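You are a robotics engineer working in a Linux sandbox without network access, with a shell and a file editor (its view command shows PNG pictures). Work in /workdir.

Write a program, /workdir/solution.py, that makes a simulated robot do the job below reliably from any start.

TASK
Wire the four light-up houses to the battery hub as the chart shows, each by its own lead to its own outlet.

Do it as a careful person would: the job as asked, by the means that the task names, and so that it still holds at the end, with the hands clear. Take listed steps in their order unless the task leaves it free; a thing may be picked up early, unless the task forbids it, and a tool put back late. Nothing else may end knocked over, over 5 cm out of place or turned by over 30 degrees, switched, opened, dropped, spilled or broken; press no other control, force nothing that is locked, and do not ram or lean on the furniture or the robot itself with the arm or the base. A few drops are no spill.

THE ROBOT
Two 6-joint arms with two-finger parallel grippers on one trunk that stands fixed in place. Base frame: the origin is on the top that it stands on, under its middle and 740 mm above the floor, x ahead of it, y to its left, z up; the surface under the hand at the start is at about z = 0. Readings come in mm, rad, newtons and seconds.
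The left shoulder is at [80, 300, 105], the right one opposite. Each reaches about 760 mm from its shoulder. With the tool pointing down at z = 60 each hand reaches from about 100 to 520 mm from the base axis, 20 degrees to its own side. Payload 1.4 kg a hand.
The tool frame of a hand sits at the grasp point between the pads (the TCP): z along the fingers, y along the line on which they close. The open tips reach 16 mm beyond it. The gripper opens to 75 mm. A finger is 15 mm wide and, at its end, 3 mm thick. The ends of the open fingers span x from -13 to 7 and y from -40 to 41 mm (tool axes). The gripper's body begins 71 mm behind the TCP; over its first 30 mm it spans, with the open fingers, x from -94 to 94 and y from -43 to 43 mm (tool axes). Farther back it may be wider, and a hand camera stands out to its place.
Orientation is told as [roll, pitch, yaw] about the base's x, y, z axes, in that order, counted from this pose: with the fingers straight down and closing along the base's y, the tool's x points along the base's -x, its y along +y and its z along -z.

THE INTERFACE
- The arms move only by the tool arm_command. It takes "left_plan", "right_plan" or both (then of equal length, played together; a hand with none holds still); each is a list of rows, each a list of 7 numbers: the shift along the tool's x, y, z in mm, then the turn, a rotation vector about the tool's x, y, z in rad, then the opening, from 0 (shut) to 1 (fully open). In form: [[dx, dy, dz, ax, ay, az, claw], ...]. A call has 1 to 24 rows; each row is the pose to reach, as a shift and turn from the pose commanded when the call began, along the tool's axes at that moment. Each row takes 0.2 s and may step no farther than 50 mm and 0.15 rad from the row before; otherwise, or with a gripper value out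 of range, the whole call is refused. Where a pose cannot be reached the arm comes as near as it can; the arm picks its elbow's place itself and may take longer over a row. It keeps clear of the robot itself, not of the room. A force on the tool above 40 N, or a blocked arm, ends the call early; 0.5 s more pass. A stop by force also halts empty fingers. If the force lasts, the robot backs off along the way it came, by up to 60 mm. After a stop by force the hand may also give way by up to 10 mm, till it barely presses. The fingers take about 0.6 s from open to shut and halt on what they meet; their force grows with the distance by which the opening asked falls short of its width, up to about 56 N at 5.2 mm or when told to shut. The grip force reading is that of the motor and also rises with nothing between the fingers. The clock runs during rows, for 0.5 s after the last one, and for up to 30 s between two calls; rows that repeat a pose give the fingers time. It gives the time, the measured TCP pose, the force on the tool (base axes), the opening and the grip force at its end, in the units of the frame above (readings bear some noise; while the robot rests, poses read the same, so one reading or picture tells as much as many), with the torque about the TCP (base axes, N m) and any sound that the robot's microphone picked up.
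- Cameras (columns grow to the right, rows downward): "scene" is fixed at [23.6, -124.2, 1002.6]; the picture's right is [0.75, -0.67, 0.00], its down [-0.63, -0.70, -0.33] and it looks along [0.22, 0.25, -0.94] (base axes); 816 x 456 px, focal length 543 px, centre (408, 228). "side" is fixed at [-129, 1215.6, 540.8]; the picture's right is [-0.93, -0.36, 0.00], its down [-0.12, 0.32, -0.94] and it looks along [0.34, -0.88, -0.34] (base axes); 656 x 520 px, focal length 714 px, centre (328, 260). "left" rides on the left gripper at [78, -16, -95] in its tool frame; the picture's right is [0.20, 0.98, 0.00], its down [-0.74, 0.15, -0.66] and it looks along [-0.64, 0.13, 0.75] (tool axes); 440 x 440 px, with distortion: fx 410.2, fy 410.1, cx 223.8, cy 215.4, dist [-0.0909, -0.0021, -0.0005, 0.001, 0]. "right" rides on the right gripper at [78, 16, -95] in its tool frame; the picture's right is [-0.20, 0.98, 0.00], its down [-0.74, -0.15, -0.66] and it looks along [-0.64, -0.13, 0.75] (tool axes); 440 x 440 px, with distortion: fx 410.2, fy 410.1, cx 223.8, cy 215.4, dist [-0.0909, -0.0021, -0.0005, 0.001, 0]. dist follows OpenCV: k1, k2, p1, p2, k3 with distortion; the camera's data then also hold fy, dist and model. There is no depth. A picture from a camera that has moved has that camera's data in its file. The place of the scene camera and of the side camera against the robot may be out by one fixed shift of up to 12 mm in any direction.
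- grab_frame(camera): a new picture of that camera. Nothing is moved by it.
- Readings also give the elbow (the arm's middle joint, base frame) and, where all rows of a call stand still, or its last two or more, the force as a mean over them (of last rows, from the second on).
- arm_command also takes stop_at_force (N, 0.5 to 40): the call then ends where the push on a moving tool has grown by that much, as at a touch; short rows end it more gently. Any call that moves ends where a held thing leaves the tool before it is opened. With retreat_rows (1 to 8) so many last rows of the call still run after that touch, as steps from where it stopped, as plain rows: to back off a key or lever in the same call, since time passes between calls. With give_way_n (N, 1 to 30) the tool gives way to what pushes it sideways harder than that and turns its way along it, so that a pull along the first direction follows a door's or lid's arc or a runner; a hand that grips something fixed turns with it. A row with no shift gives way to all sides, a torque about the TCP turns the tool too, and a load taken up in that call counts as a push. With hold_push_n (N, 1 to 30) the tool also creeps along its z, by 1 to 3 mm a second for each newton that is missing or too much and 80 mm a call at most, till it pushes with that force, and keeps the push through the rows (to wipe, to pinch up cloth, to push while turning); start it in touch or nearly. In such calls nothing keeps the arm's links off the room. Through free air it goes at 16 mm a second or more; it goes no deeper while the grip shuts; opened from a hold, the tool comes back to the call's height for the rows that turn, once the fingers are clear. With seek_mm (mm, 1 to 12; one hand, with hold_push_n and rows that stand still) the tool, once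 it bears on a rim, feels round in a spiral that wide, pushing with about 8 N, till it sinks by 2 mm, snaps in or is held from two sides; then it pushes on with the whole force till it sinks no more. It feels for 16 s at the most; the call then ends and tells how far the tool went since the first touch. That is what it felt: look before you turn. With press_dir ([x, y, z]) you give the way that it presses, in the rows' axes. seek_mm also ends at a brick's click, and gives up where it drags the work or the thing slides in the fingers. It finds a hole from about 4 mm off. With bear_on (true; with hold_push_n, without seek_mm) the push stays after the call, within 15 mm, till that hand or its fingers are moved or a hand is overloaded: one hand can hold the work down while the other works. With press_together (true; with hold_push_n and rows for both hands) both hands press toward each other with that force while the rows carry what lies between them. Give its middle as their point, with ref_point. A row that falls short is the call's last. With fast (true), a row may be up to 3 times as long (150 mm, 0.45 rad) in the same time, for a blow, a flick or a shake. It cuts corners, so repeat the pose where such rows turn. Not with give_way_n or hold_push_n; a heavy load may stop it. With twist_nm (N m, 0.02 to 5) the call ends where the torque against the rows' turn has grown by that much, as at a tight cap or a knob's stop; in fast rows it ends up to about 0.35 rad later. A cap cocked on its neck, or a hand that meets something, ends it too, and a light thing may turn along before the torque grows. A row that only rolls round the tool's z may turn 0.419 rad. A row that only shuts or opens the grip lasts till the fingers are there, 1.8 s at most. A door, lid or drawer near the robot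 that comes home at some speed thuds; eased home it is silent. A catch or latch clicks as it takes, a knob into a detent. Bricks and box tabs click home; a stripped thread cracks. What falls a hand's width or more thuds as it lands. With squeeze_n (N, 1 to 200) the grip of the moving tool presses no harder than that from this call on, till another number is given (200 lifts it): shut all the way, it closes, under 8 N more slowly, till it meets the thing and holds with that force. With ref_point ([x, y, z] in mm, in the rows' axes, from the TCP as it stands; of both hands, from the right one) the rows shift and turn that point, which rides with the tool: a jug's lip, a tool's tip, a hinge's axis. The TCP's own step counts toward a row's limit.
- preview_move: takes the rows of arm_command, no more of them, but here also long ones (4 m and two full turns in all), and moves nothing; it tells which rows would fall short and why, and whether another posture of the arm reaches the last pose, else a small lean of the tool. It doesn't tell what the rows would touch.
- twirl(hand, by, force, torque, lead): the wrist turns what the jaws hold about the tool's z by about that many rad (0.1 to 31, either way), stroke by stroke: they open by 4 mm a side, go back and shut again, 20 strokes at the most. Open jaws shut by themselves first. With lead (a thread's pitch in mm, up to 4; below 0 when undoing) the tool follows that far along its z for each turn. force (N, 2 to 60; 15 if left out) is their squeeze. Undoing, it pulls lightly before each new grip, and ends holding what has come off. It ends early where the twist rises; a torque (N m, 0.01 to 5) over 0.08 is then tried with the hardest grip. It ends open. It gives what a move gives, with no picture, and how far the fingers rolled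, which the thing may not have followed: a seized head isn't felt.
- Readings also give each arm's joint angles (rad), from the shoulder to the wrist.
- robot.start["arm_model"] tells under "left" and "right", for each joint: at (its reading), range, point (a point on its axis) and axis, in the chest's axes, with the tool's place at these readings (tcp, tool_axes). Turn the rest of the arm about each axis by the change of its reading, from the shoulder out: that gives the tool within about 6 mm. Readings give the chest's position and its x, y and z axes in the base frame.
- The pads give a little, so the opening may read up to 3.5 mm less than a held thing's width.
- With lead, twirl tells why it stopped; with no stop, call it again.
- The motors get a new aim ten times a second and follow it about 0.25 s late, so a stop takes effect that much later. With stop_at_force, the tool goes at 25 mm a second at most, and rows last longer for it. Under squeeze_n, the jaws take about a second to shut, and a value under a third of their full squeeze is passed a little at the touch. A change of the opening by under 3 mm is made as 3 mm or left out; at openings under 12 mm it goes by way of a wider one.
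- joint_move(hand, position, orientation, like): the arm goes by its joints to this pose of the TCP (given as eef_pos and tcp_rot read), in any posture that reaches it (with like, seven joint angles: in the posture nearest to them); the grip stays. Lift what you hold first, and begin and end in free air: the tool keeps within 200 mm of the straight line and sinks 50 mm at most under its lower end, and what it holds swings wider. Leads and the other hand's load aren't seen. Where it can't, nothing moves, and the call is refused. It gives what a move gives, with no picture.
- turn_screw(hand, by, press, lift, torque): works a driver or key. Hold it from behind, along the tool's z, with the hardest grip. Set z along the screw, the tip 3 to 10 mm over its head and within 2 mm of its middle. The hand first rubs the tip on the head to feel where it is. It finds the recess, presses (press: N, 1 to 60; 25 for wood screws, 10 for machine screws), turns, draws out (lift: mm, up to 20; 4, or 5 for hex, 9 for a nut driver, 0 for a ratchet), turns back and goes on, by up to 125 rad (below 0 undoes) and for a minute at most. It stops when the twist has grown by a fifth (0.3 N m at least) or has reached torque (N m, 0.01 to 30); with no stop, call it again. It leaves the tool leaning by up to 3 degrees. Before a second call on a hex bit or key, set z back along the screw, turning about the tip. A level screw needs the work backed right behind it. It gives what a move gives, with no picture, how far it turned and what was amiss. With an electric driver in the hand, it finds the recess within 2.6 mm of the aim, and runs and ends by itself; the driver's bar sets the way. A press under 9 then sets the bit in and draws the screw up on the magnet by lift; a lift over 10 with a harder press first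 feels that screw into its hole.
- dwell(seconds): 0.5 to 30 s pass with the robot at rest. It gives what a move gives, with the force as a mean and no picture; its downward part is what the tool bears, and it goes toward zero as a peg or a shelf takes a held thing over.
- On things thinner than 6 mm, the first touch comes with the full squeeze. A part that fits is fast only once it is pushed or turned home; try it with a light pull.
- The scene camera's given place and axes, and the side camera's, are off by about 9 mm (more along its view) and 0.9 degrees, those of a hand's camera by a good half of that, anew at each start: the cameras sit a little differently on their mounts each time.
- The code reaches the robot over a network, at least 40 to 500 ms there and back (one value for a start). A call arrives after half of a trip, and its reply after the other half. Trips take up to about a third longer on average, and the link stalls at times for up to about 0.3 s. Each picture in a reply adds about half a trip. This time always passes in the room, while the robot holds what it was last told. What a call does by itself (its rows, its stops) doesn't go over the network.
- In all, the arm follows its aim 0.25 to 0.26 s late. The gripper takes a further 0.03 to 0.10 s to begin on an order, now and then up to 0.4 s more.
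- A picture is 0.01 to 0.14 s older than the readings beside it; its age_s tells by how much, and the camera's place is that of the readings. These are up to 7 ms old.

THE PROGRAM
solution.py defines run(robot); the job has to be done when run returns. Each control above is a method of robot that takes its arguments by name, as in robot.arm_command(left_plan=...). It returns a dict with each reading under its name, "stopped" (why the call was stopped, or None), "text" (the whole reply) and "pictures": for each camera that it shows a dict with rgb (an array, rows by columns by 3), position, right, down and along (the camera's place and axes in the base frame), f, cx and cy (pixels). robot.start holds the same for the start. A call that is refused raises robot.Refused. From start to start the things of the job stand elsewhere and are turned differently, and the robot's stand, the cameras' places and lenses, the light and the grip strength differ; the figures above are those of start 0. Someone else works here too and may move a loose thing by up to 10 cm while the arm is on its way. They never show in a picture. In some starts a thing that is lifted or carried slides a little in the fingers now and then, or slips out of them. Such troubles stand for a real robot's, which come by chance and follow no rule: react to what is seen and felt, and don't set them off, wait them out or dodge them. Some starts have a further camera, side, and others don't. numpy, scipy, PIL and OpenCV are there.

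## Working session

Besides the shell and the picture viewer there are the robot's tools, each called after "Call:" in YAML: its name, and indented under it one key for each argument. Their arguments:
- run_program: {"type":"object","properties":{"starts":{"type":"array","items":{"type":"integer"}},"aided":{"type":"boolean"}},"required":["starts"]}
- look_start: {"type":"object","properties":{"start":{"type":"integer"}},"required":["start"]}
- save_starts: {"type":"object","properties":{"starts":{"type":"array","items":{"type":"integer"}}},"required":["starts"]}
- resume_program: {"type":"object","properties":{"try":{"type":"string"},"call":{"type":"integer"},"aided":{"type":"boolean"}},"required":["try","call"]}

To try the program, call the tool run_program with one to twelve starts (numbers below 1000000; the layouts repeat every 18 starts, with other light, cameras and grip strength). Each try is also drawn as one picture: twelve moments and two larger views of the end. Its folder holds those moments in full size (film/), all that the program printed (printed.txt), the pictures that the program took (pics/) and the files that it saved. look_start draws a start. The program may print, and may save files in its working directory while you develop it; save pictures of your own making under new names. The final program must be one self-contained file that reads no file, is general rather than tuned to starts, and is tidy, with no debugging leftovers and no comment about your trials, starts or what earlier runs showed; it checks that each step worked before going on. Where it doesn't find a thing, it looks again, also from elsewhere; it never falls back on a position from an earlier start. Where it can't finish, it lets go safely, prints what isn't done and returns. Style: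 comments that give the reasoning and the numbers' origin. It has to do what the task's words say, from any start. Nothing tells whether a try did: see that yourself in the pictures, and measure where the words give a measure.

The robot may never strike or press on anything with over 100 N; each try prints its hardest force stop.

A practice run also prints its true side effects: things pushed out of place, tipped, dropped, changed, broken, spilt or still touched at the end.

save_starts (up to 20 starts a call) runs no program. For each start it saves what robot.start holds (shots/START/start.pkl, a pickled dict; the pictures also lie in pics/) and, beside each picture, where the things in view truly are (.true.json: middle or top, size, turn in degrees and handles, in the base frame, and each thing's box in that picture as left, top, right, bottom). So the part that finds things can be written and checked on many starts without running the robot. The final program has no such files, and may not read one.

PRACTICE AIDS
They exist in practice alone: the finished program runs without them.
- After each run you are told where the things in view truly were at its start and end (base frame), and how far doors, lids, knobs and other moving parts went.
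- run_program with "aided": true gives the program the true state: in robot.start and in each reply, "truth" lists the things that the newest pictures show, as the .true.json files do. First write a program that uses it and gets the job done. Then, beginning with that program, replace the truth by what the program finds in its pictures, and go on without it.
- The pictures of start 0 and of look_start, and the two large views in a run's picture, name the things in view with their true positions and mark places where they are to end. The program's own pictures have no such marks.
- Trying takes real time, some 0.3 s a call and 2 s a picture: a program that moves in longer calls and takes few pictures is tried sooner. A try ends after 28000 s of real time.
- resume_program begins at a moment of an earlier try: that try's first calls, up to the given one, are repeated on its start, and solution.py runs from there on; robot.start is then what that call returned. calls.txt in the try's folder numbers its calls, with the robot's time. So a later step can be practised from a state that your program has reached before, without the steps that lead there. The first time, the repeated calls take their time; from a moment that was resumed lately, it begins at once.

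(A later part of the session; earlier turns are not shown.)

```bash
cd /workdir && cat parts/a_head.py parts/b_view.py parts/c_shapes.py
```

```text
"""Wires the four light-up houses to the battery hub as the chart shows.

Lengths are in mm, angles in rad, forces in N; places are in the base frame
unless a comment says otherwise.
"""
import copy
import functools
import itertools

import cv2
import numpy as np
from scipy.ndimage import gaussian_filter1d
from scipy.spatial.transform import Rotation

# ---------------------------------------------------------------- geometry

X, Y, Z = np.eye(3)
TOOL_DOWN = np.diag([-1.0, 1.0, -1.0])      # tool axes at roll = pitch = yaw = 0


def rot(vector):
    return cv2.Rodrigues(np.asarray(vector, float))[0]


def rotvec(matrix):
    return Rotation.from_matrix(matrix).as_rotvec()


def norm(vector):
    return float(np.linalg.norm(vector))


def wrap(angle):
    return (angle + np.pi) % (2 * np.pi) - np.pi


class Pose:
    """A place p and axes R (columns); a @ b chains two poses."""

    def __init__(self, p=(0, 0, 0), R=None):
        self.p = np.array(p, float)
        self.R = np.eye(3) if R is None else np.array(R, float)

    def __matmul__(self, other):
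        return Pose(self.p + self.R @ other.p, self.R @ other.R)

    def inv(self):
        return Pose(-self.R.T @ self.p, self.R.T)

    def at(self, points):
        return np.asarray(points, float) @ self.R.T + self.p

    def moved(self, shift):
        return Pose(self.p + shift, self.R)

    def toward(self, other, part):
        return Pose(self.p + part * (other.p - self.p),
                    rot(part * rotvec(other.R @ self.R.T)) @ self.R)

    @property
    def heading(self):
        return float(np.arctan2(self.R[1, 0], self.R[0, 0]))


def level(p, heading):
    return Pose(p, rot(Z * heading))


# ---------------------------------------------------------------- pictures

def sample(image, uv):
    """The image's values at the pixel places uv (any shape, last axis 2)."""
    uv = np.asarray(uv, np.float32)
    grid = uv.reshape(-1, uv.shape[-2] if uv.ndim > 1 else 1, 2)
    out = cv2.remap(image, grid[..., 0], grid[..., 1], cv2.INTER_LINEAR,
                    borderMode=cv2.BORDER_CONSTANT, borderValue=0)
    return out.reshape(uv.shape[:-1] + image.shape[2:])


def ramp(value, low, high):
    return np.clip((value - low) / (high - low), 0, 1)


def camera_pose(picture):
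    u, _, v = np.linalg.svd(np.array([picture[k] for k in ("right", "down", "along")], float))
    return Pose(picture["position"], (u @ v).T)


class View:
    """One picture with its camera; colours are told against the green table,
    which takes out each camera's brightness and colour cast."""

    def __init__(self, picture, pose=None):
        self.pose = pose or camera_pose(picture)
        self.f = np.array([picture["f"], picture.get("fy", picture["f"])], float)
        self.c = np.array([picture["cx"], picture["cy"]], float) - 0.5
        self.dist = np.array(picture.get("dist", np.zeros(5)), float)
        self.rgb = np.asarray(picture["rgb"], np.float32)[..., :3]
        self.free = np.zeros(self.rgb.shape[:2], np.float32)    # 0 where hidden
        self.free[2:-2, 2:-2] = 1
        log = np.log(cv2.GaussianBlur(self.rgb, (0, 0), 0.8) + 4)
        red, blue, light = log[..., 0] - log[..., 1], log[..., 2] - log[..., 1], log[..., 1]
        # The table is the commonest mid-bright colour that lacks red.
        table = (red > -0.3) & (red < -0.045) & (abs(blue + 0.04) < 0.13) & (light > 4.1)
        table &= cv2.resize(self.on_level(np.moveaxis(np.mgrid[:table.shape[1]:20, :table.shape[0]:20], 0, -1), 0)[..., 0].T,
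                            table.shape[::-1]) < 500
        if table.sum() > 500:
            tone = [np.median(v[table]) for v in (red, blue, light)]
        else:
            tone = [-0.1, -0.04, 4.8]
        self.red, self.blue, self.light = red - tone[0], blue - tone[1], light - tone[2]
        self.rgb = self.rgb * np.float32(125 / np.exp(tone[2]))
        self.maps, self.slopes = {}, None

    def project(self, points):
        local = (np.asarray(points, float) - self.pose.p) @ self.pose.R
        depth = np.maximum(local[..., 2], 1)
        x, y = local[..., 0] / depth, local[..., 1] / depth
        k1, k2, p1, p2, k3 = self.dist
        r = np.minimum(x * x + y * y, 1.5)
        gain = 1 + r * (k1 + r * (k2 + r * k3))
        return np.stack([x * gain + 2 * p1 * x * y + p2 * (r + 2 * x * x),
                         y * gain + 2 * p2 * x * y + p1 * (r + 2 * y * y)], -1) * self.f + self.c

    def ray(self, uv):
        lens = np.array([[self.f[0], 0, self.c[0]], [0, self.f[1], self.c[1]], [0, 0, 1]])
        flat = cv2.undistortPoints(np.asarray(uv, float).reshape(-1, 1, 2), lens, self.dist)[:, 0]
        return (np.c_[flat, np.ones(len(flat))] @ self.pose.R.T).reshape(np.shape(uv)[:-1] + (3,))

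    def on_level(self, uv, z):
        """Where the rays through uv meet the height z."""
        ray = self.ray(uv)
        return self.pose.p + ray * (z - self.pose.p[2]) / np.minimum(ray[..., 2:], -0.02)

    def scale(self, point):
        """Pixels per mm at a point."""
        return self.f[0] / max((point - self.pose.p) @ self.pose.R[:, 2], 1)

    def sees(self, points):
        return sample(self.free, self.project(points)) > 0.9

    def hiding(self, parts, margin):
        """This view without what lies behind these convex parts."""
        view = copy.copy(self)
        view.free, view.slopes = self.free.copy(), None
        for part in parts:
            hull = cv2.convexHull(np.clip(self.project(part), -3000, 3000).round().astype(np.int32))
            cv2.fillConvexPoly(view.free, hull, 0)
            cv2.polylines(view.free, [hull], True, 0, 2 * margin)
        return view

    def likeness(self, colour):
        """0 to 1 for each pixel. In logs against the table, (red, blue) is about
        (1.2, -0.1) for red, (0.35, -1.3) for yellow, (-0.4, 0.6) for blue and
        (0.15, 0) for white, in light and in shade."""
        if colour not in self.maps:
            red, blue, light = self.red, self.blue, self.light
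            if colour == "red":
                like = ramp(red, 0.4, 0.8) * ramp(blue, -0.9, -0.6)
            elif colour == "yellow":
                like = ramp(blue, -0.4, -0.8) * ramp(red, 0.9, 0.7)
            elif colour == "blue":
                like = ramp(blue, 0.18, 0.4) * ramp(red, 0.05, -0.1)
            elif colour == "green":
                like = ramp(red, -0.15, -0.35) * ramp(blue, 0.1, -0.05)
            elif colour == "black":
                like = ramp(light, -0.45, -0.75) * ramp(np.hypot(red - 0.15, blue), 0.4, 0.25)
            else:
                like = (ramp(red + 0.12 * np.clip(light, 0, 1), 0.04, 0.11) * ramp(red, 0.42, 0.3)
                        * ramp(abs(blue), 0.28, 0.17) * ramp(light, -0.6, -0.35))
            self.maps[colour] = like.astype(np.float32)
        return self.maps[colour]


# ---------------------------------------------------------------- fitting a shape to edges
# A shape gives, for a view and a pose, groups of (points in its own frame,
# their normals in the picture, a scorer). A scorer rates each step of the
# profiles that run along the normals, half a pixel apart.

def slope(profile, order=1):
    return gaussian_filter1d(profile, 1.4, axis=1, order=order, mode="nearest") * 2 ** order


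def contrast(view, uv):
    return np.linalg.norm(slope(sample(view.rgb, uv)), axis=2) / 1.7


def darker(view, uv):
    change = slope(sample(view.rgb, uv))
    return np.linalg.norm(change, axis=2) / 1.7 * (change @ [1, 0.5, 0.5] < 0)


def thin_line(view, uv):
    return np.maximum(-slope(sample(view.rgb, uv).mean(axis=2), 2), 0)


def leaving(colour):
    """Scores edges at which this colour ends."""
    def scorer(view, uv):
        like = sample(view.likeness(colour), uv)
        drop = -gaussian_filter1d(like, 3.0, axis=1, order=1, mode="nearest") * 7.5
        return contrast(view, uv) * ramp(drop, 0.05, 0.6)
    return scorer


def bounding(colour):
    """Scores any edge, but rather one that has this colour on its inner side:
    in the hand's shadow a plug may lose its colour."""
    def scorer(view, uv):
        like = sample(view.likeness(colour), uv)
        inner, outer = (like[:, np.clip(np.arange(like.shape[1]) + k, 0, like.shape[1] - 1)] for k in (-5, 5))
        return contrast(view, uv) * (0.4 + 0.3 * inner + 0.5 * ramp(inner - outer, 0, 0.6))
    return scorer


class Lines:
    """Printed or moulded edges: segments (from, to, a direction to the dark side)."""

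    def __init__(self, segments, scorer=darker, gap=1.5):
        rows = []
        for a, b, dark in segments:
            a, b = np.array(a, float), np.array(b, float)
            count = max(1, round(norm(b - a) / gap))
            rows += [(a + (b - a) * (k + 0.5) / count, (b - a) / norm(b - a), dark) for k in range(count)]
        self.points, self.along, self.dark = (np.array(v, float) for v in zip(*rows))
        self.scorer = scorer

    def __call__(self, view, pose):
        uv, ahead, aside = (view.project(pose.at(self.points + 0.2 * v)) for v in (0, self.along, self.dark))
        normal = (ahead - uv)[:, ::-1] * [1, -1]
        normal /= np.linalg.norm(normal, axis=1, keepdims=True) + 1e-9
        normal *= np.sign(((aside - uv) * normal).sum(axis=1, keepdims=True))
        return self.points, normal, self.scorer


def loop(corners, facing):
    """The segments of a closed outline, light inside if it runs anticlockwise
    as seen from the side that it faces."""
    corners = np.asarray(corners, float)
    return [(a, b, np.cross(b - a, facing) / norm(b - a)) for a, b in zip(corners, np.roll(corners, -1, axis=0))]


def silhouette(view, pose, part, gap=2.5, behind=()):
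    """Points and normals along the outline of a convex part, without those
    that fall on the parts named in behind."""
    def hull(vertices):
        uv = view.project(pose.at(vertices)).astype(np.float32)
        order = cv2.convexHull(uv, returnPoints=False)[:, 0]
        order = np.r_[order, order[0]]
        return uv[order].astype(float), vertices[order]

    def normals(uv):
        normal = np.diff(uv, axis=0)[:, ::-1] * [1, -1]
        return normal / (np.linalg.norm(normal, axis=1, keepdims=True) + 1e-9)

    uv, vertices = hull(part)
    length = np.r_[0, np.cumsum(np.linalg.norm(np.diff(uv, axis=0), axis=1) + 1e-9)]
    steps = np.arange(length[-1] * 1e-4, length[-1], max(gap, length[-1] / 400))
    side = np.searchsorted(length, steps) - 1
    share = ((steps - length[side]) / np.diff(length)[side])[:, None]
    points = vertices[side] + share * (vertices[side + 1] - vertices[side])
    places = uv[side] + share * (uv[side + 1] - uv[side])
    keep = np.ones(len(steps), bool)
    for other in behind:
        rim = hull(other)[0]
        out = normals(rim)
        keep &= (places @ out.T - (rim[:-1] * out).sum(axis=1)).max(axis=1) > 1.5
    return points[keep], normals(uv)[side][keep]


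def find_edges(view, groups, pose, reach):
    """For each visible point of a shape: the best edge within reach pixels."""
    steps = np.arange(-reach - 3, reach + 3.1, 0.5)
    found = []
    for number, (points, normal, scorer) in enumerate(groups):
        uv = view.project(pose.at(points))
        seen = sample(view.free, uv) > 0.9 if len(uv) else np.zeros(0, bool)
        if not seen.any():
            continue
        points, normal, uv = points[seen], normal[seen], uv[seen]
        path = uv[:, None] + steps[:, None] * normal[:, None]
        beside = 0.6 * normal[:, None, ::-1] * [1, -1]
        score = (scorer(view, path + beside) + scorer(view, path - beside)) / 2
        peak = (score >= np.roll(score, 1, 1)) & (score >= np.roll(score, -1, 1)) & (abs(steps) <= reach)
        rating = np.sqrt(score) * peak * sample(view.free, path) * np.exp(-0.5 * (steps / reach) ** 2)
        rows, best = np.arange(len(uv)), rating.argmax(axis=1).clip(1, len(steps) - 2)
        a, b, c = (score[rows, best + k] for k in (-1, 0, 1))
        offset = steps[best] + 0.5 * np.clip((a - c) / (2 * (a - 2 * b + c) - 1e-9), -1, 1)
        # Grain makes slopes of up to 2 grey levels a pixel.
        trust = ramp(b, 1.5, 5) * (rating[rows, best] > 0)
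        found.append((points, normal, uv + offset[:, None] * normal, trust, np.full(len(uv), number)))
    return [np.concatenate(v) for v in zip(*found)] if found else None


class Fit:
    """A fitted pose. count: visible points; support: the share of them that lie
    on an edge; shares: the same for each group; spread: the pose's covariance."""

    def __init__(self, pose, count=0, support=0.0, shares=None, spread=None):
        self.pose, self.count, self.support = pose, count, support
        self.shares, self.spread = shares or {}, spread


def spread_of(errors, axes=np.eye(3)):
    """The covariance of a pose with these standard errors (3 shifts, 3 turns)."""
    frame = np.kron(np.eye(2), axes)
    return frame @ np.diag(np.square(errors)) @ frame.T


def fit_shape(view, shape, guess, spread, reaches=(6, 4, 3, 2, 2), begin=None):
    """Robust least squares on the edges, weighed against a guess and its spread."""
    prior = np.linalg.inv(spread)
    pose = begin or guess
    for reach in reaches:
        found = find_edges(view, shape(view, pose), pose, reach)
        if found is None:
            return Fit(guess)
        points, normal, target, trust, group = found
        for _ in range(4):
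            world = pose.at(points)
            uv = view.project(world)
            miss = ((uv - target) * normal).sum(axis=1)
            gain = np.stack([((view.project(world + 0.1 * e) - uv) * normal).sum(axis=1) / 0.1
                             for e in (X, Y, Z)], axis=1)
            gain = np.c_[gain, np.cross(world - pose.p, gain)]
            # Neighbouring points err alike, so each counts as if 0.7 px off.
            weight = trust / (1 + (miss / (0.3 * reach)) ** 2) / 0.7 ** 2
            info = gain.T @ (gain * weight[:, None]) + prior
            astray = np.r_[pose.p - guess.p, rotvec(pose.R @ guess.R.T)]
            step = -np.linalg.solve(info, gain.T @ (weight * miss) + prior @ astray)
            pose = Pose(pose.p + step[:3], rot(step[3:]) @ pose.R)
    good = trust * (abs(miss) < 1.0)
    shares = {int(g): float(good[group == g].mean()) for g in np.unique(group)}
    return Fit(pose, len(good), float(good.mean()), shares, np.linalg.inv(info))


def slide(view, shape, pose, radius, step=2):
    """Slides a shape's light-to-dark edges over the picture by up to radius
    pixels. Gives the best score and the shift in pixels."""
    if view.slopes is None:
        grey = cv2.GaussianBlur(np.log(view.rgb @ np.float32([0.6, 0.3, 0.1]) + 25), (0, 0), 1.3)
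        dx, dy = cv2.Sobel(grey, -1, 1, 0) / 8, cv2.Sobel(grey, -1, 0, 1) / 8
        size = np.hypot(dx, dy) + 1e-6
        layers = []
        for angle in np.arange(12) * np.pi / 6:
            agree = ramp(-(dx * np.cos(angle) + dy * np.sin(angle)) / size, 0.6, 0.9)
            layer = (ramp(size, 0.008, 0.04) * agree * view.free).astype(np.float32)
            layers.append(np.pad(cv2.GaussianBlur(cv2.dilate(layer, np.ones((3, 3))), (0, 0), 1.0), 1))
        view.slopes = np.array(layers)
    layers = view.slopes
    groups = [g for g in shape(view, pose) if g[2] is not thin_line]
    points, normal = (np.concatenate([g[k] for g in groups]) for k in (0, 1))
    every = max(1, len(points) // 150)
    uv = view.project(pose.at(points[::every])).round().astype(int) + 1
    layer = np.round(np.arctan2(normal[::every, 1], normal[::every, 0]) * 6 / np.pi).astype(int) % 12
    shifts = np.arange(-radius, radius + 1, step)
    cols = np.clip(uv[:, 0, None] + shifts, 0, layers.shape[2] - 1)
    rows = np.clip(uv[:, 1, None] + shifts, 0, layers.shape[1] - 1)
    score = layers[layer[:, None, None], rows[:, :, None], cols[:, None, :]].mean(axis=0)
    row, col = np.unravel_index(score.argmax(), score.shape)
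    return float(score[row, col]), np.array([shifts[col], shifts[row]], float)


# ---------------------------------------------------------------- the things' shapes
# All sizes were measured in hand-camera pictures, scaled by the plug's 15 mm.

def box(low, high):
    return np.array(list(itertools.product(*zip(low, high))), float)


def circle(centre, radius, count=16):
    """Round the x axis, anticlockwise as seen from -x."""
    angle = np.arange(count) * 2 * np.pi / count
    return np.c_[np.zeros(count), -np.cos(angle), np.sin(angle)] * radius + centre


def rounded_box(half, radius):
    ways = np.array([w for w in itertools.product(range(4), repeat=3) if max(w) == 3], float)
    ways /= np.linalg.norm(ways, axis=1, keepdims=True)
    return np.vstack([signs * (np.array(half) - radius + radius * ways) for signs in box([-1] * 3, [1] * 3)])


# A plug's frame lies in the middle of its body, x along the pin.
PLUG_HALF, PLUG_FRONT, PIN_TIP = 7.5, 14.0, 23.0
CORD_LENGTH = 470.0
PLUG_BODY = rounded_box((PLUG_FRONT, PLUG_HALF, PLUG_HALF), 3.1)
PLUG_PIN = np.vstack([circle(X * PLUG_FRONT, 2.6), circle(X * (PIN_TIP - 1.3), 2.6), circle(X * (PIN_TIP - 0.3), 2)])
PLUG_BOOT = np.vstack([circle(-X * PLUG_FRONT, 4.0), circle(-X * 23, 2.7)])
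BODY, BOOT, PIN = range(3)


def plug_shape(colour, edge=leaving):
    def shape(view, pose):
        boot, normal = silhouette(view, pose, PLUG_BOOT, 2, [PLUG_BODY])
        flank = boot[:, 0] > -22.5      # the cord goes on from the boot's end
        return [(*silhouette(view, pose, PLUG_BODY, 2.5, [PLUG_BOOT, PLUG_PIN]), edge(colour)),
                (boot[flank], normal[flank], edge(colour)),
                (*silhouette(view, pose, PLUG_PIN, 1.5, [PLUG_BODY]), contrast)]
    return shape


def seated_shape(colour):
    """A plug in its socket; a plinth or the hub lies behind most of its outline."""
    def shape(view, pose):
        boot, normal = silhouette(view, pose, PLUG_BOOT, 2, [PLUG_BODY])
        flank = boot[:, 0] > -22.5
        return [(*silhouette(view, pose, PLUG_BODY, 2, [PLUG_BOOT]), bounding(colour)),
                (boot[flank], normal[flank], bounding(colour))]
    return shape


def held_shape(colour, tool):
    """The outline of a plug's body between the fingers, but for what the finger
    on the camera's side hides."""
    def shape(view, pose):
        finger = min((tool.at(tip) for tip in finger_parts(14)[:2]), key=lambda tip: norm(tip[0] - view.pose.p))
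        return [(*silhouette(view, pose, PLUG_BODY, 1.5, [PLUG_BOOT, pose.inv().at(finger)]), bounding(colour))]
    return shape


def finger_parts(width):
    """Both fingers in the tool's frame, each as a tip and a root: flat on the
    camera's side, wedge-shaped ahead and outside."""
    knee = [(7, 1, -11), (7, 7.6, -11), (-28.4, 0.8, -11), (-28.4, 3, -11)]
    tip = [(7, -0.1, 16), (7, 2.9, 16), (-2.8, -0.1, 16), (-10.7, 0.1, 10.8)]
    root = [(7, 22.8, -47.4), (1.8, 27.8, -54.7), (1.8, 2.7, -54.7), (-60, 1.7, -50), (-60, 8, -50)]
    return [(np.array(part + knee) + Y * width / 2) * [1, side, 1] for part in (tip, root) for side in (-1, 1)]


FINGER_RAILS = box((-50, -100, -80), (8, 100, -66))


def strung(corners, gap=9):
    """Points along a line through these corners."""
    corners = np.array(corners, float)
    return np.vstack([np.linspace(a, b, int(norm(b - a) / gap) + 2) for a, b in zip(corners, corners[1:])])


def hand_points(mount, width):
    """Points on the edges of a hand, in its tool frame: the fingers with the
    beak that stands out ahead of them, the body, the wrist and the camera."""
    finger = strung([(-10, 5, -11), (-45, 28, -55), (-94, 28, -55), (-94, 0, -52), (-70, 8, -44), (-47, 5, -33),
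                     (-10.7, 1, 10.8), (-2.8, 0, 16), (7, 2.9, 16), (7, 7.6, -11), (7, 22.8, -47), (2, 28, -55),
                     (-45, 28, -55)]) + Y * width / 2
    body = strung([(8, 0, -71), (8, 43, -71), (-94, 43, -71), (-94, 0, -71), (-80, 35, -130), (-140, 35, -130),
                   (-140, 35, -200), (-90, 45, -270), (-10, 45, -270), (-12, 35, -85)], 15)
    camera = np.vstack([mount.at(box((-13, -13, -26), (13, 13, 0))), strung([mount.p - 12 * Z, (-12, 0, -110)], 15)])
    return np.vstack([finger, finger * [1, -1, 1], body, body * [1, -1, 1], camera])


def finger_shape(width):
    parts = finger_parts(width)

    def shape(view, pose):
        groups = []
        for k, part in enumerate(parts):
            points, normal = silhouette(view, pose, part, 2, [parts[(k + 2) % 4]])
            groups.append((points[points[:, 2] > -32], -normal[points[:, 2] > -32], darker))
        return groups
    return shape


# The digits printed on the hub and the chart, 100 high: x, y of their outlines.
DIGITS = {
    1: [[36, 0, 36, 15, 13, 15, 13, 100, -5, 100, -30, 84, -30, 68, -6, 83, -6, 15, -31, 15, -31, 0]],
    2: [[35, 0, 35, 16, -12, 16, -4, 26, 23, 50, 31, 63, 33, 71, 32, 82, 29, 89, 21, 96, 9, 101, -10, 101,
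         -21, 96, -29, 89, -35, 73, -14, 72, -10, 82, 0, 86, 10, 82, 13, 71, 7, 60, -19, 36, -31, 22,
         -35, 14, -35, 0]],
    3: [[29, 9, 35, 23, 34, 34, 27, 46, 11, 51, 23, 56, 30, 64, 33, 75, 30, 86, 24, 94, 13, 100, -6, 101,
         -18, 98, -30, 89, -35, 74, -15, 73, -12, 81, -5, 85, 3, 85, 9, 82, 12, 74, 11, 67, 5, 60, -11, 59,
         -11, 43, 1, 42, 10, 39, 14, 33, 14, 25, 9, 17, 0, 15, -12, 18, -17, 29, -37, 27, -35, 19, -29, 8,
         -15, 0, 5, -1, 23, 4]],
    4: [[26, 20, 40, 20, 40, 35, 26, 35, 26, 100, 4, 100, -38, 35, -38, 20, 7, 20, 7, 0, 26, 0],
        [7, 35, -22, 35, 8, 82]],
}


def digit_outlines(digit, foot, up):
    """A digit that stands on foot and reads from -x; up is as long as it is high."""
    outlines = [np.reshape(outline, (-1, 2)) / 100 for outline in DIGITS[digit]]
    return [foot - np.outer(o[:, 0], Y * norm(up)) + np.outer(o[:, 1], up) for o in outlines]


def digit_edges(digit, foot, up):
    return [s for o in digit_outlines(digit, foot, up) for s in loop(o, np.cross(-Y, up) / norm(up))]


# The frames of the hub and the houses lie on the table under the middle of the
# face with the sockets; x points into that face.
SOCKET_Z, FIXTURE_TOP = 32.0, 50.0
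OUTLET_GAP, HUB_HALF, HUB_DEPTH = 40.0, 84.0, 68.0
PLINTH_HALF, PLINTH_DEPTH = 42.0, 84.0
FRONT_X, FRONT_HALF, EAVES_Z, RIDGE_Z = 49.8, 35.0, 112.0, 147.0


def outlet(number):
    return np.array([0, (2.5 - number) * OUTLET_GAP, SOCKET_Z])


HUB_LINES = [
    Lines([s for n in DIGITS for s in digit_edges(n, outlet(n) + [0, 0.3, -28.4], Z * 13.6)]),
    Lines([s for n in DIGITS for s in digit_edges(n, outlet(n) + [4.3, 0.1, 18], X * 28.9)], gap=3),
    Lines([s for n in DIGITS for s in loop(circle(outlet(n), 3.55, 24), -X)], thin_line)]


def hub_shape(view, pose):
    """The small digits, the large ones on top and the outlets' rings."""
    return [lines(view, pose) for lines in HUB_LINES]


def on_front(*corners):
    return [(FRONT_X, y, z) for y, z in corners]


PLINTH = box((0, -PLINTH_HALF, 1.5), (PLINTH_DEPTH, PLINTH_HALF, FIXTURE_TOP - 0.15))
HOUSE_LINES = [
    Lines(loop(circle(Z * SOCKET_Z, 3.3, 24)[::-1], -X), gap=0.8),
    Lines([(*on_front((-FRONT_HALF, 49.85), (FRONT_HALF, 49.85)), Z)], gap=2.5),
    Lines(loop(on_front((-7.7, 50), (7.7, 50), (7.7, 83.1), (-7.7, 83.1)), -X)[1:]
          + loop(on_front((7.4, 102), (-7.4, 102), (-7.4, 116.6), (7.4, 116.6)), -X), gap=2.5)]


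def house_shape(view, pose):
    """The socket, the foot of the house's front, its door and window, and the plinth."""
    points, normal = silhouette(view, pose, PLINTH, 4)
    near = points[:, 0] < 30     # farther back, neighbours and the chart lie behind it
    return [lines(view, pose) for lines in HOUSE_LINES] + [(points[near], normal[near], darker)]


# The chart's frame lies in its lowest number's square, x into the card, z up
# along it. The card leans back by 0.5 rad, about 210 mm behind the hub's face.
CHART_ROWS = np.outer(np.arange(4), Z * 50.0)
# The fields of a row: their middle's y and z, and their half sizes.
CHART_SQUARE, CHART_BAR = (0, 0, 24.8, 19.8), (107.1, -11.8, 73.9, 6.3)
CHART_NAME, CHART_ICON = (280, 0, 65, 19), (369, -7, 13, 12.5)


def patch(centre, y, z, half_y, half_z, count=2):
    """A grid of points over an upright rectangle."""
    return np.array([(0, y + a * half_y, z + b * half_z) for a in np.linspace(-1, 1, count)
                     for b in np.linspace(-1, 1, count)]) + centre


CHART_LINES = [Lines([s for row in CHART_ROWS for s in loop(patch(row, *field)[[0, 2, 3, 1]], -X)], gap=gap)
               for field, gap in ((CHART_SQUARE, 4), (CHART_BAR, 10))]
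CHART_DIGITS = {n: Lines(digit_edges(n, Z * -16.3, Z * 33)) for n in DIGITS}


def chart_shape(view, pose):
    """The dark squares with the outlets' numbers and the bars in the leads' colours."""
    return [lines(view, pose) for lines in CHART_LINES]
```

```bash
cd /workdir && cat parts/d_find.py
```

```text
# ---------------------------------------------------------------- finding things

COLOURS = ("red", "yellow", "blue", "white")


def find_camera(picture, mount, width):
    """Where a hand's camera truly sits on the tool, from the fingers' outline.
    It may be 20 mm off along its view and 15 mm (44 px) across."""
    view, stated, shape = View(picture), mount.inv(), finger_shape(width)
    view.pose = Pose()
    tries = []
    for depth in range(-24, 25, 4):
        pose = stated.moved(stated.p / norm(stated.p) * depth)
        score, shift = slide(view, shape, pose, 48)
        tries.append((score, pose.moved(np.r_[shift, 0] / view.scale(pose.p))))
    tries.sort(key=lambda t: -t[0])
    doubt = spread_of([4, 4, 8, 0.007, 0.007, 0.007])
    best = max((fit_shape(view, shape, stated, doubt, (8, 6, 4, 3, 2, 2), pose) for _, pose in tries[:3]),
               key=lambda fit: fit.support)
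    return best.pose.inv() if best.support > 0.65 else None


def search(view, shape, guesses, turns=(-0.07, 0, 0.07)):
    """Fits of a shape from guesses that may be 50 px off across the view, a
    tenth along it, and turned; one for each place, the best first."""
    tries = []
    for guess, nearer, turn in itertools.product(guesses, (-0.07, 0, 0.07), turns):
        pose = Pose(guess.p + nearer * (view.pose.p - guess.p), rot(Z * turn) @ guess.R)
        score, shift = slide(view, shape, pose, 50)
        tries.append((score, pose.moved(view.pose.R[:, :2] @ shift / view.scale(pose.p))))
    fits, begun = [], []
    for score, pose in sorted(tries, key=lambda t: -t[0]):
        spot = view.project(pose.p)
        if score > 0.15 and len(begun) < 9 and sum(norm(spot - other) < 25 for other in begun) < 3:
            begun.append(spot)
            fits.append(fit_shape(view, shape, pose, spread_of([20, 20, 20, 0.06, 0.06, 0.1]), (10, 8, 6, 4, 3, 2, 2)))
    fits.sort(key=lambda fit: -fit.support * min(fit.count, 150))
    return [fit for k, fit in enumerate(fits) if all(norm(fit.pose.p - f.pose.p) > 50 for f in fits[:k])]


def plug_score(view, colour, pose, shifts):
    """For each shift in pixels, how well the colour fills a plug at this pose:
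    1 if it lies all inside the outline and along the cord, and nowhere round."""
    like, step = view.likeness(colour), 1.5 * view.scale(pose.p)
    groups = plug_shape(colour)(view, pose)
    points, normal = (np.concatenate([g[k] for g in groups[:PIN]]) for k in (0, 1))
    uv = view.project(pose.at(points))
    ends = view.project(pose.at(np.outer([-20, -24, -28, -32, 20, 24, 28, 32], X)))
    inside = np.vstack([uv - step * normal, np.repeat(ends[:4], 2, axis=0)]) + shifts[:, None]
    outside = np.vstack([uv + step * normal, np.repeat(ends[4:], 2, axis=0)]) + shifts[:, None]
    seen = sample(view.free, inside) * sample(view.free, outside)
    # What is hidden counts as a poor match.
    return (seen * (sample(like, inside) - sample(like, outside)) + 0.25 * (1 - seen)).mean(axis=1)


def cord_end(view, colour, pose):
    """From -1 to 1: how much more of the colour shows behind a plug at this pose,
    where its boot and cord belong, than ahead of it."""
    along = np.r_[-31:-16:2.0, 17:32:2.0]
    uv = view.project(pose.at(np.outer(along, X)))
    body = cv2.convexHull(view.project(pose.at(PLUG_BODY)).astype(np.float32))
    seen = np.array([cv2.pointPolygonTest(body, tuple(p), True) < -2 for p in uv.tolist()])
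    if colour != "white":       # the nearer of pin and boot shows against the body too
        seen |= (abs(along) < PIN_TIP) & (along * pose.inv().at(view.pose.p)[0] > 0)
    like = sample(view.likeness(colour), uv)
    return float(np.mean(seen * sample(view.free, uv) * np.sign(along) * (1 - 2 * like)))


def find_plugs(view, colour):
    """The plugs of this colour that lie on the table, as fits."""
    mask = (view.likeness(colour) * view.free > 0.5).astype(np.uint8)
    thick = cv2.GaussianBlur(cv2.distanceTransform(cv2.morphologyEx(mask, cv2.MORPH_CLOSE, np.ones((3, 3))),
                                                   cv2.DIST_L2, 5), (0, 0), 1.5)
    rows, cols = np.nonzero((thick >= cv2.dilate(thick, np.ones((7, 7)))) & (thick > 3))
    grid = np.array(list(itertools.product(range(-6, 7, 2), repeat=2)), float)
    fits, tried = [], []
    for k in np.argsort(-thick[rows, cols]):
        uv = np.array([cols[k], rows[k]], float)
        place = view.on_level(uv, PLUG_HALF)
        scale = view.scale(place)
        # A cord is 1.8 mm thick from its middle, a plug 7.5 to 11.
        if (scale < 0.9 or not 3.5 < thick[rows[k], cols[k]] / scale < 14 or place[0] > 560
                or any(norm(place - other) < 12 for other in tried)):
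            continue
        tried.append(place)
        tries = []
        for heading in np.arange(24) * np.pi / 12:
            scores = plug_score(view, colour, level(place, heading), grid * scale)
            tries.append((scores.max(), level(view.on_level(uv + grid[scores.argmax()] * scale, PLUG_HALF), heading)))
        tries.sort(key=lambda t: -t[0])
        if tries[0][0] < 0.35:
            continue
        best = max((fit_plug(view, colour, pose) for _, pose in tries[:4]), key=lambda fit: fit.rating)
        # The body is alike at both ends, so weigh the plug against its reverse.
        pair = [best, fit_plug(view, colour, best.pose @ level((0, 0, 0), np.pi))]
        merits = [fit.rating + 0.3 * cord_end(view, colour, fit.pose) for fit in pair]
        best = pair[np.argmax(merits)]
        best.reverse, best.sureness = pair[np.argmin(merits)].pose, min(np.ptp(merits), 0.25)
        if best.rating > 0.5 and all(norm(best.pose.p - f.pose.p) > 12 for f in fits):
            fits.append(best)
    return fits


def fit_plug(view, colour, guess):
    """A plug that lies on the table, or on a cord, about at this pose."""
    scale = view.scale(guess.p)
    reach = max(3, round(2.5 * scale))
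    flat, doubt = level([*guess.p[:2], PLUG_HALF], guess.heading), spread_of([12, 12, 4, 0.05, 0.05, 0.2])
    fit = fit_shape(view, plug_shape(colour), flat, doubt, (reach, reach, 3, 2, 2), guess)
    if scale > 2:       # from close by, glossy faces show their true edges beyond the colour
        fit = fit_shape(view, plug_shape(colour, bounding), flat, doubt, (3, 2, 2), fit.pose)
    fit.rating = (fit.support + plug_score(view, colour, fit.pose, np.zeros((1, 2)))[0]) / 2
    return fit


def crossings(view, colour, pose):
    """The places along a plug at which other leads' cords lie across its body."""
    def shown(y):
        uv = view.project(pose.at(along[:, None] * X + [0, y, PLUG_HALF + 1.5]))
        like = sum(sample(view.likeness(c), uv) for c in COLOURS if c != colour) * sample(view.free, uv)
        return along[(like > 0.6) & (abs(along) < PLUG_FRONT + abs(y))]

    along = np.arange(-24, 25, 1.0)
    over = shown(0)
    if len(over) < 2:       # a cord is 3.6 mm thick
        return along[:0]
    # Beside the plug, cords that lie farther off on the table show too.
    return np.r_[over, [x for y in (-10, 10) for x in shown(y) if abs(over - x).min() < 10]]


def caught_cord(view, colour, plug):
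    """Does another lead's cord hang on the held plug, or the fingers' ends? It then
    hides them, while the cords on the table are hidden by them."""
    stub = np.vstack([circle(-X * 22, 2.2), circle(-X * 33, 2.2)])
    parts = [plug.at(part) for part in (PLUG_BODY, PLUG_BOOT, stub)] + [view.tool.at(tip) for tip in finger_parts(14)[:2]]
    covered = cv2.erode(view.whole.free - view.whole.hiding(parts, 0).free, np.ones((5, 5)))
    # A cord is 12 px thick there and covers 270 px or more; gloss and what shows past the outline, 170 at most.
    return any((cv2.morphologyEx(np.float32(view.likeness(c) > 0.7), cv2.MORPH_OPEN, np.ones((6, 6))) * covered).sum() > 220
               for c in COLOURS if c != colour)
```

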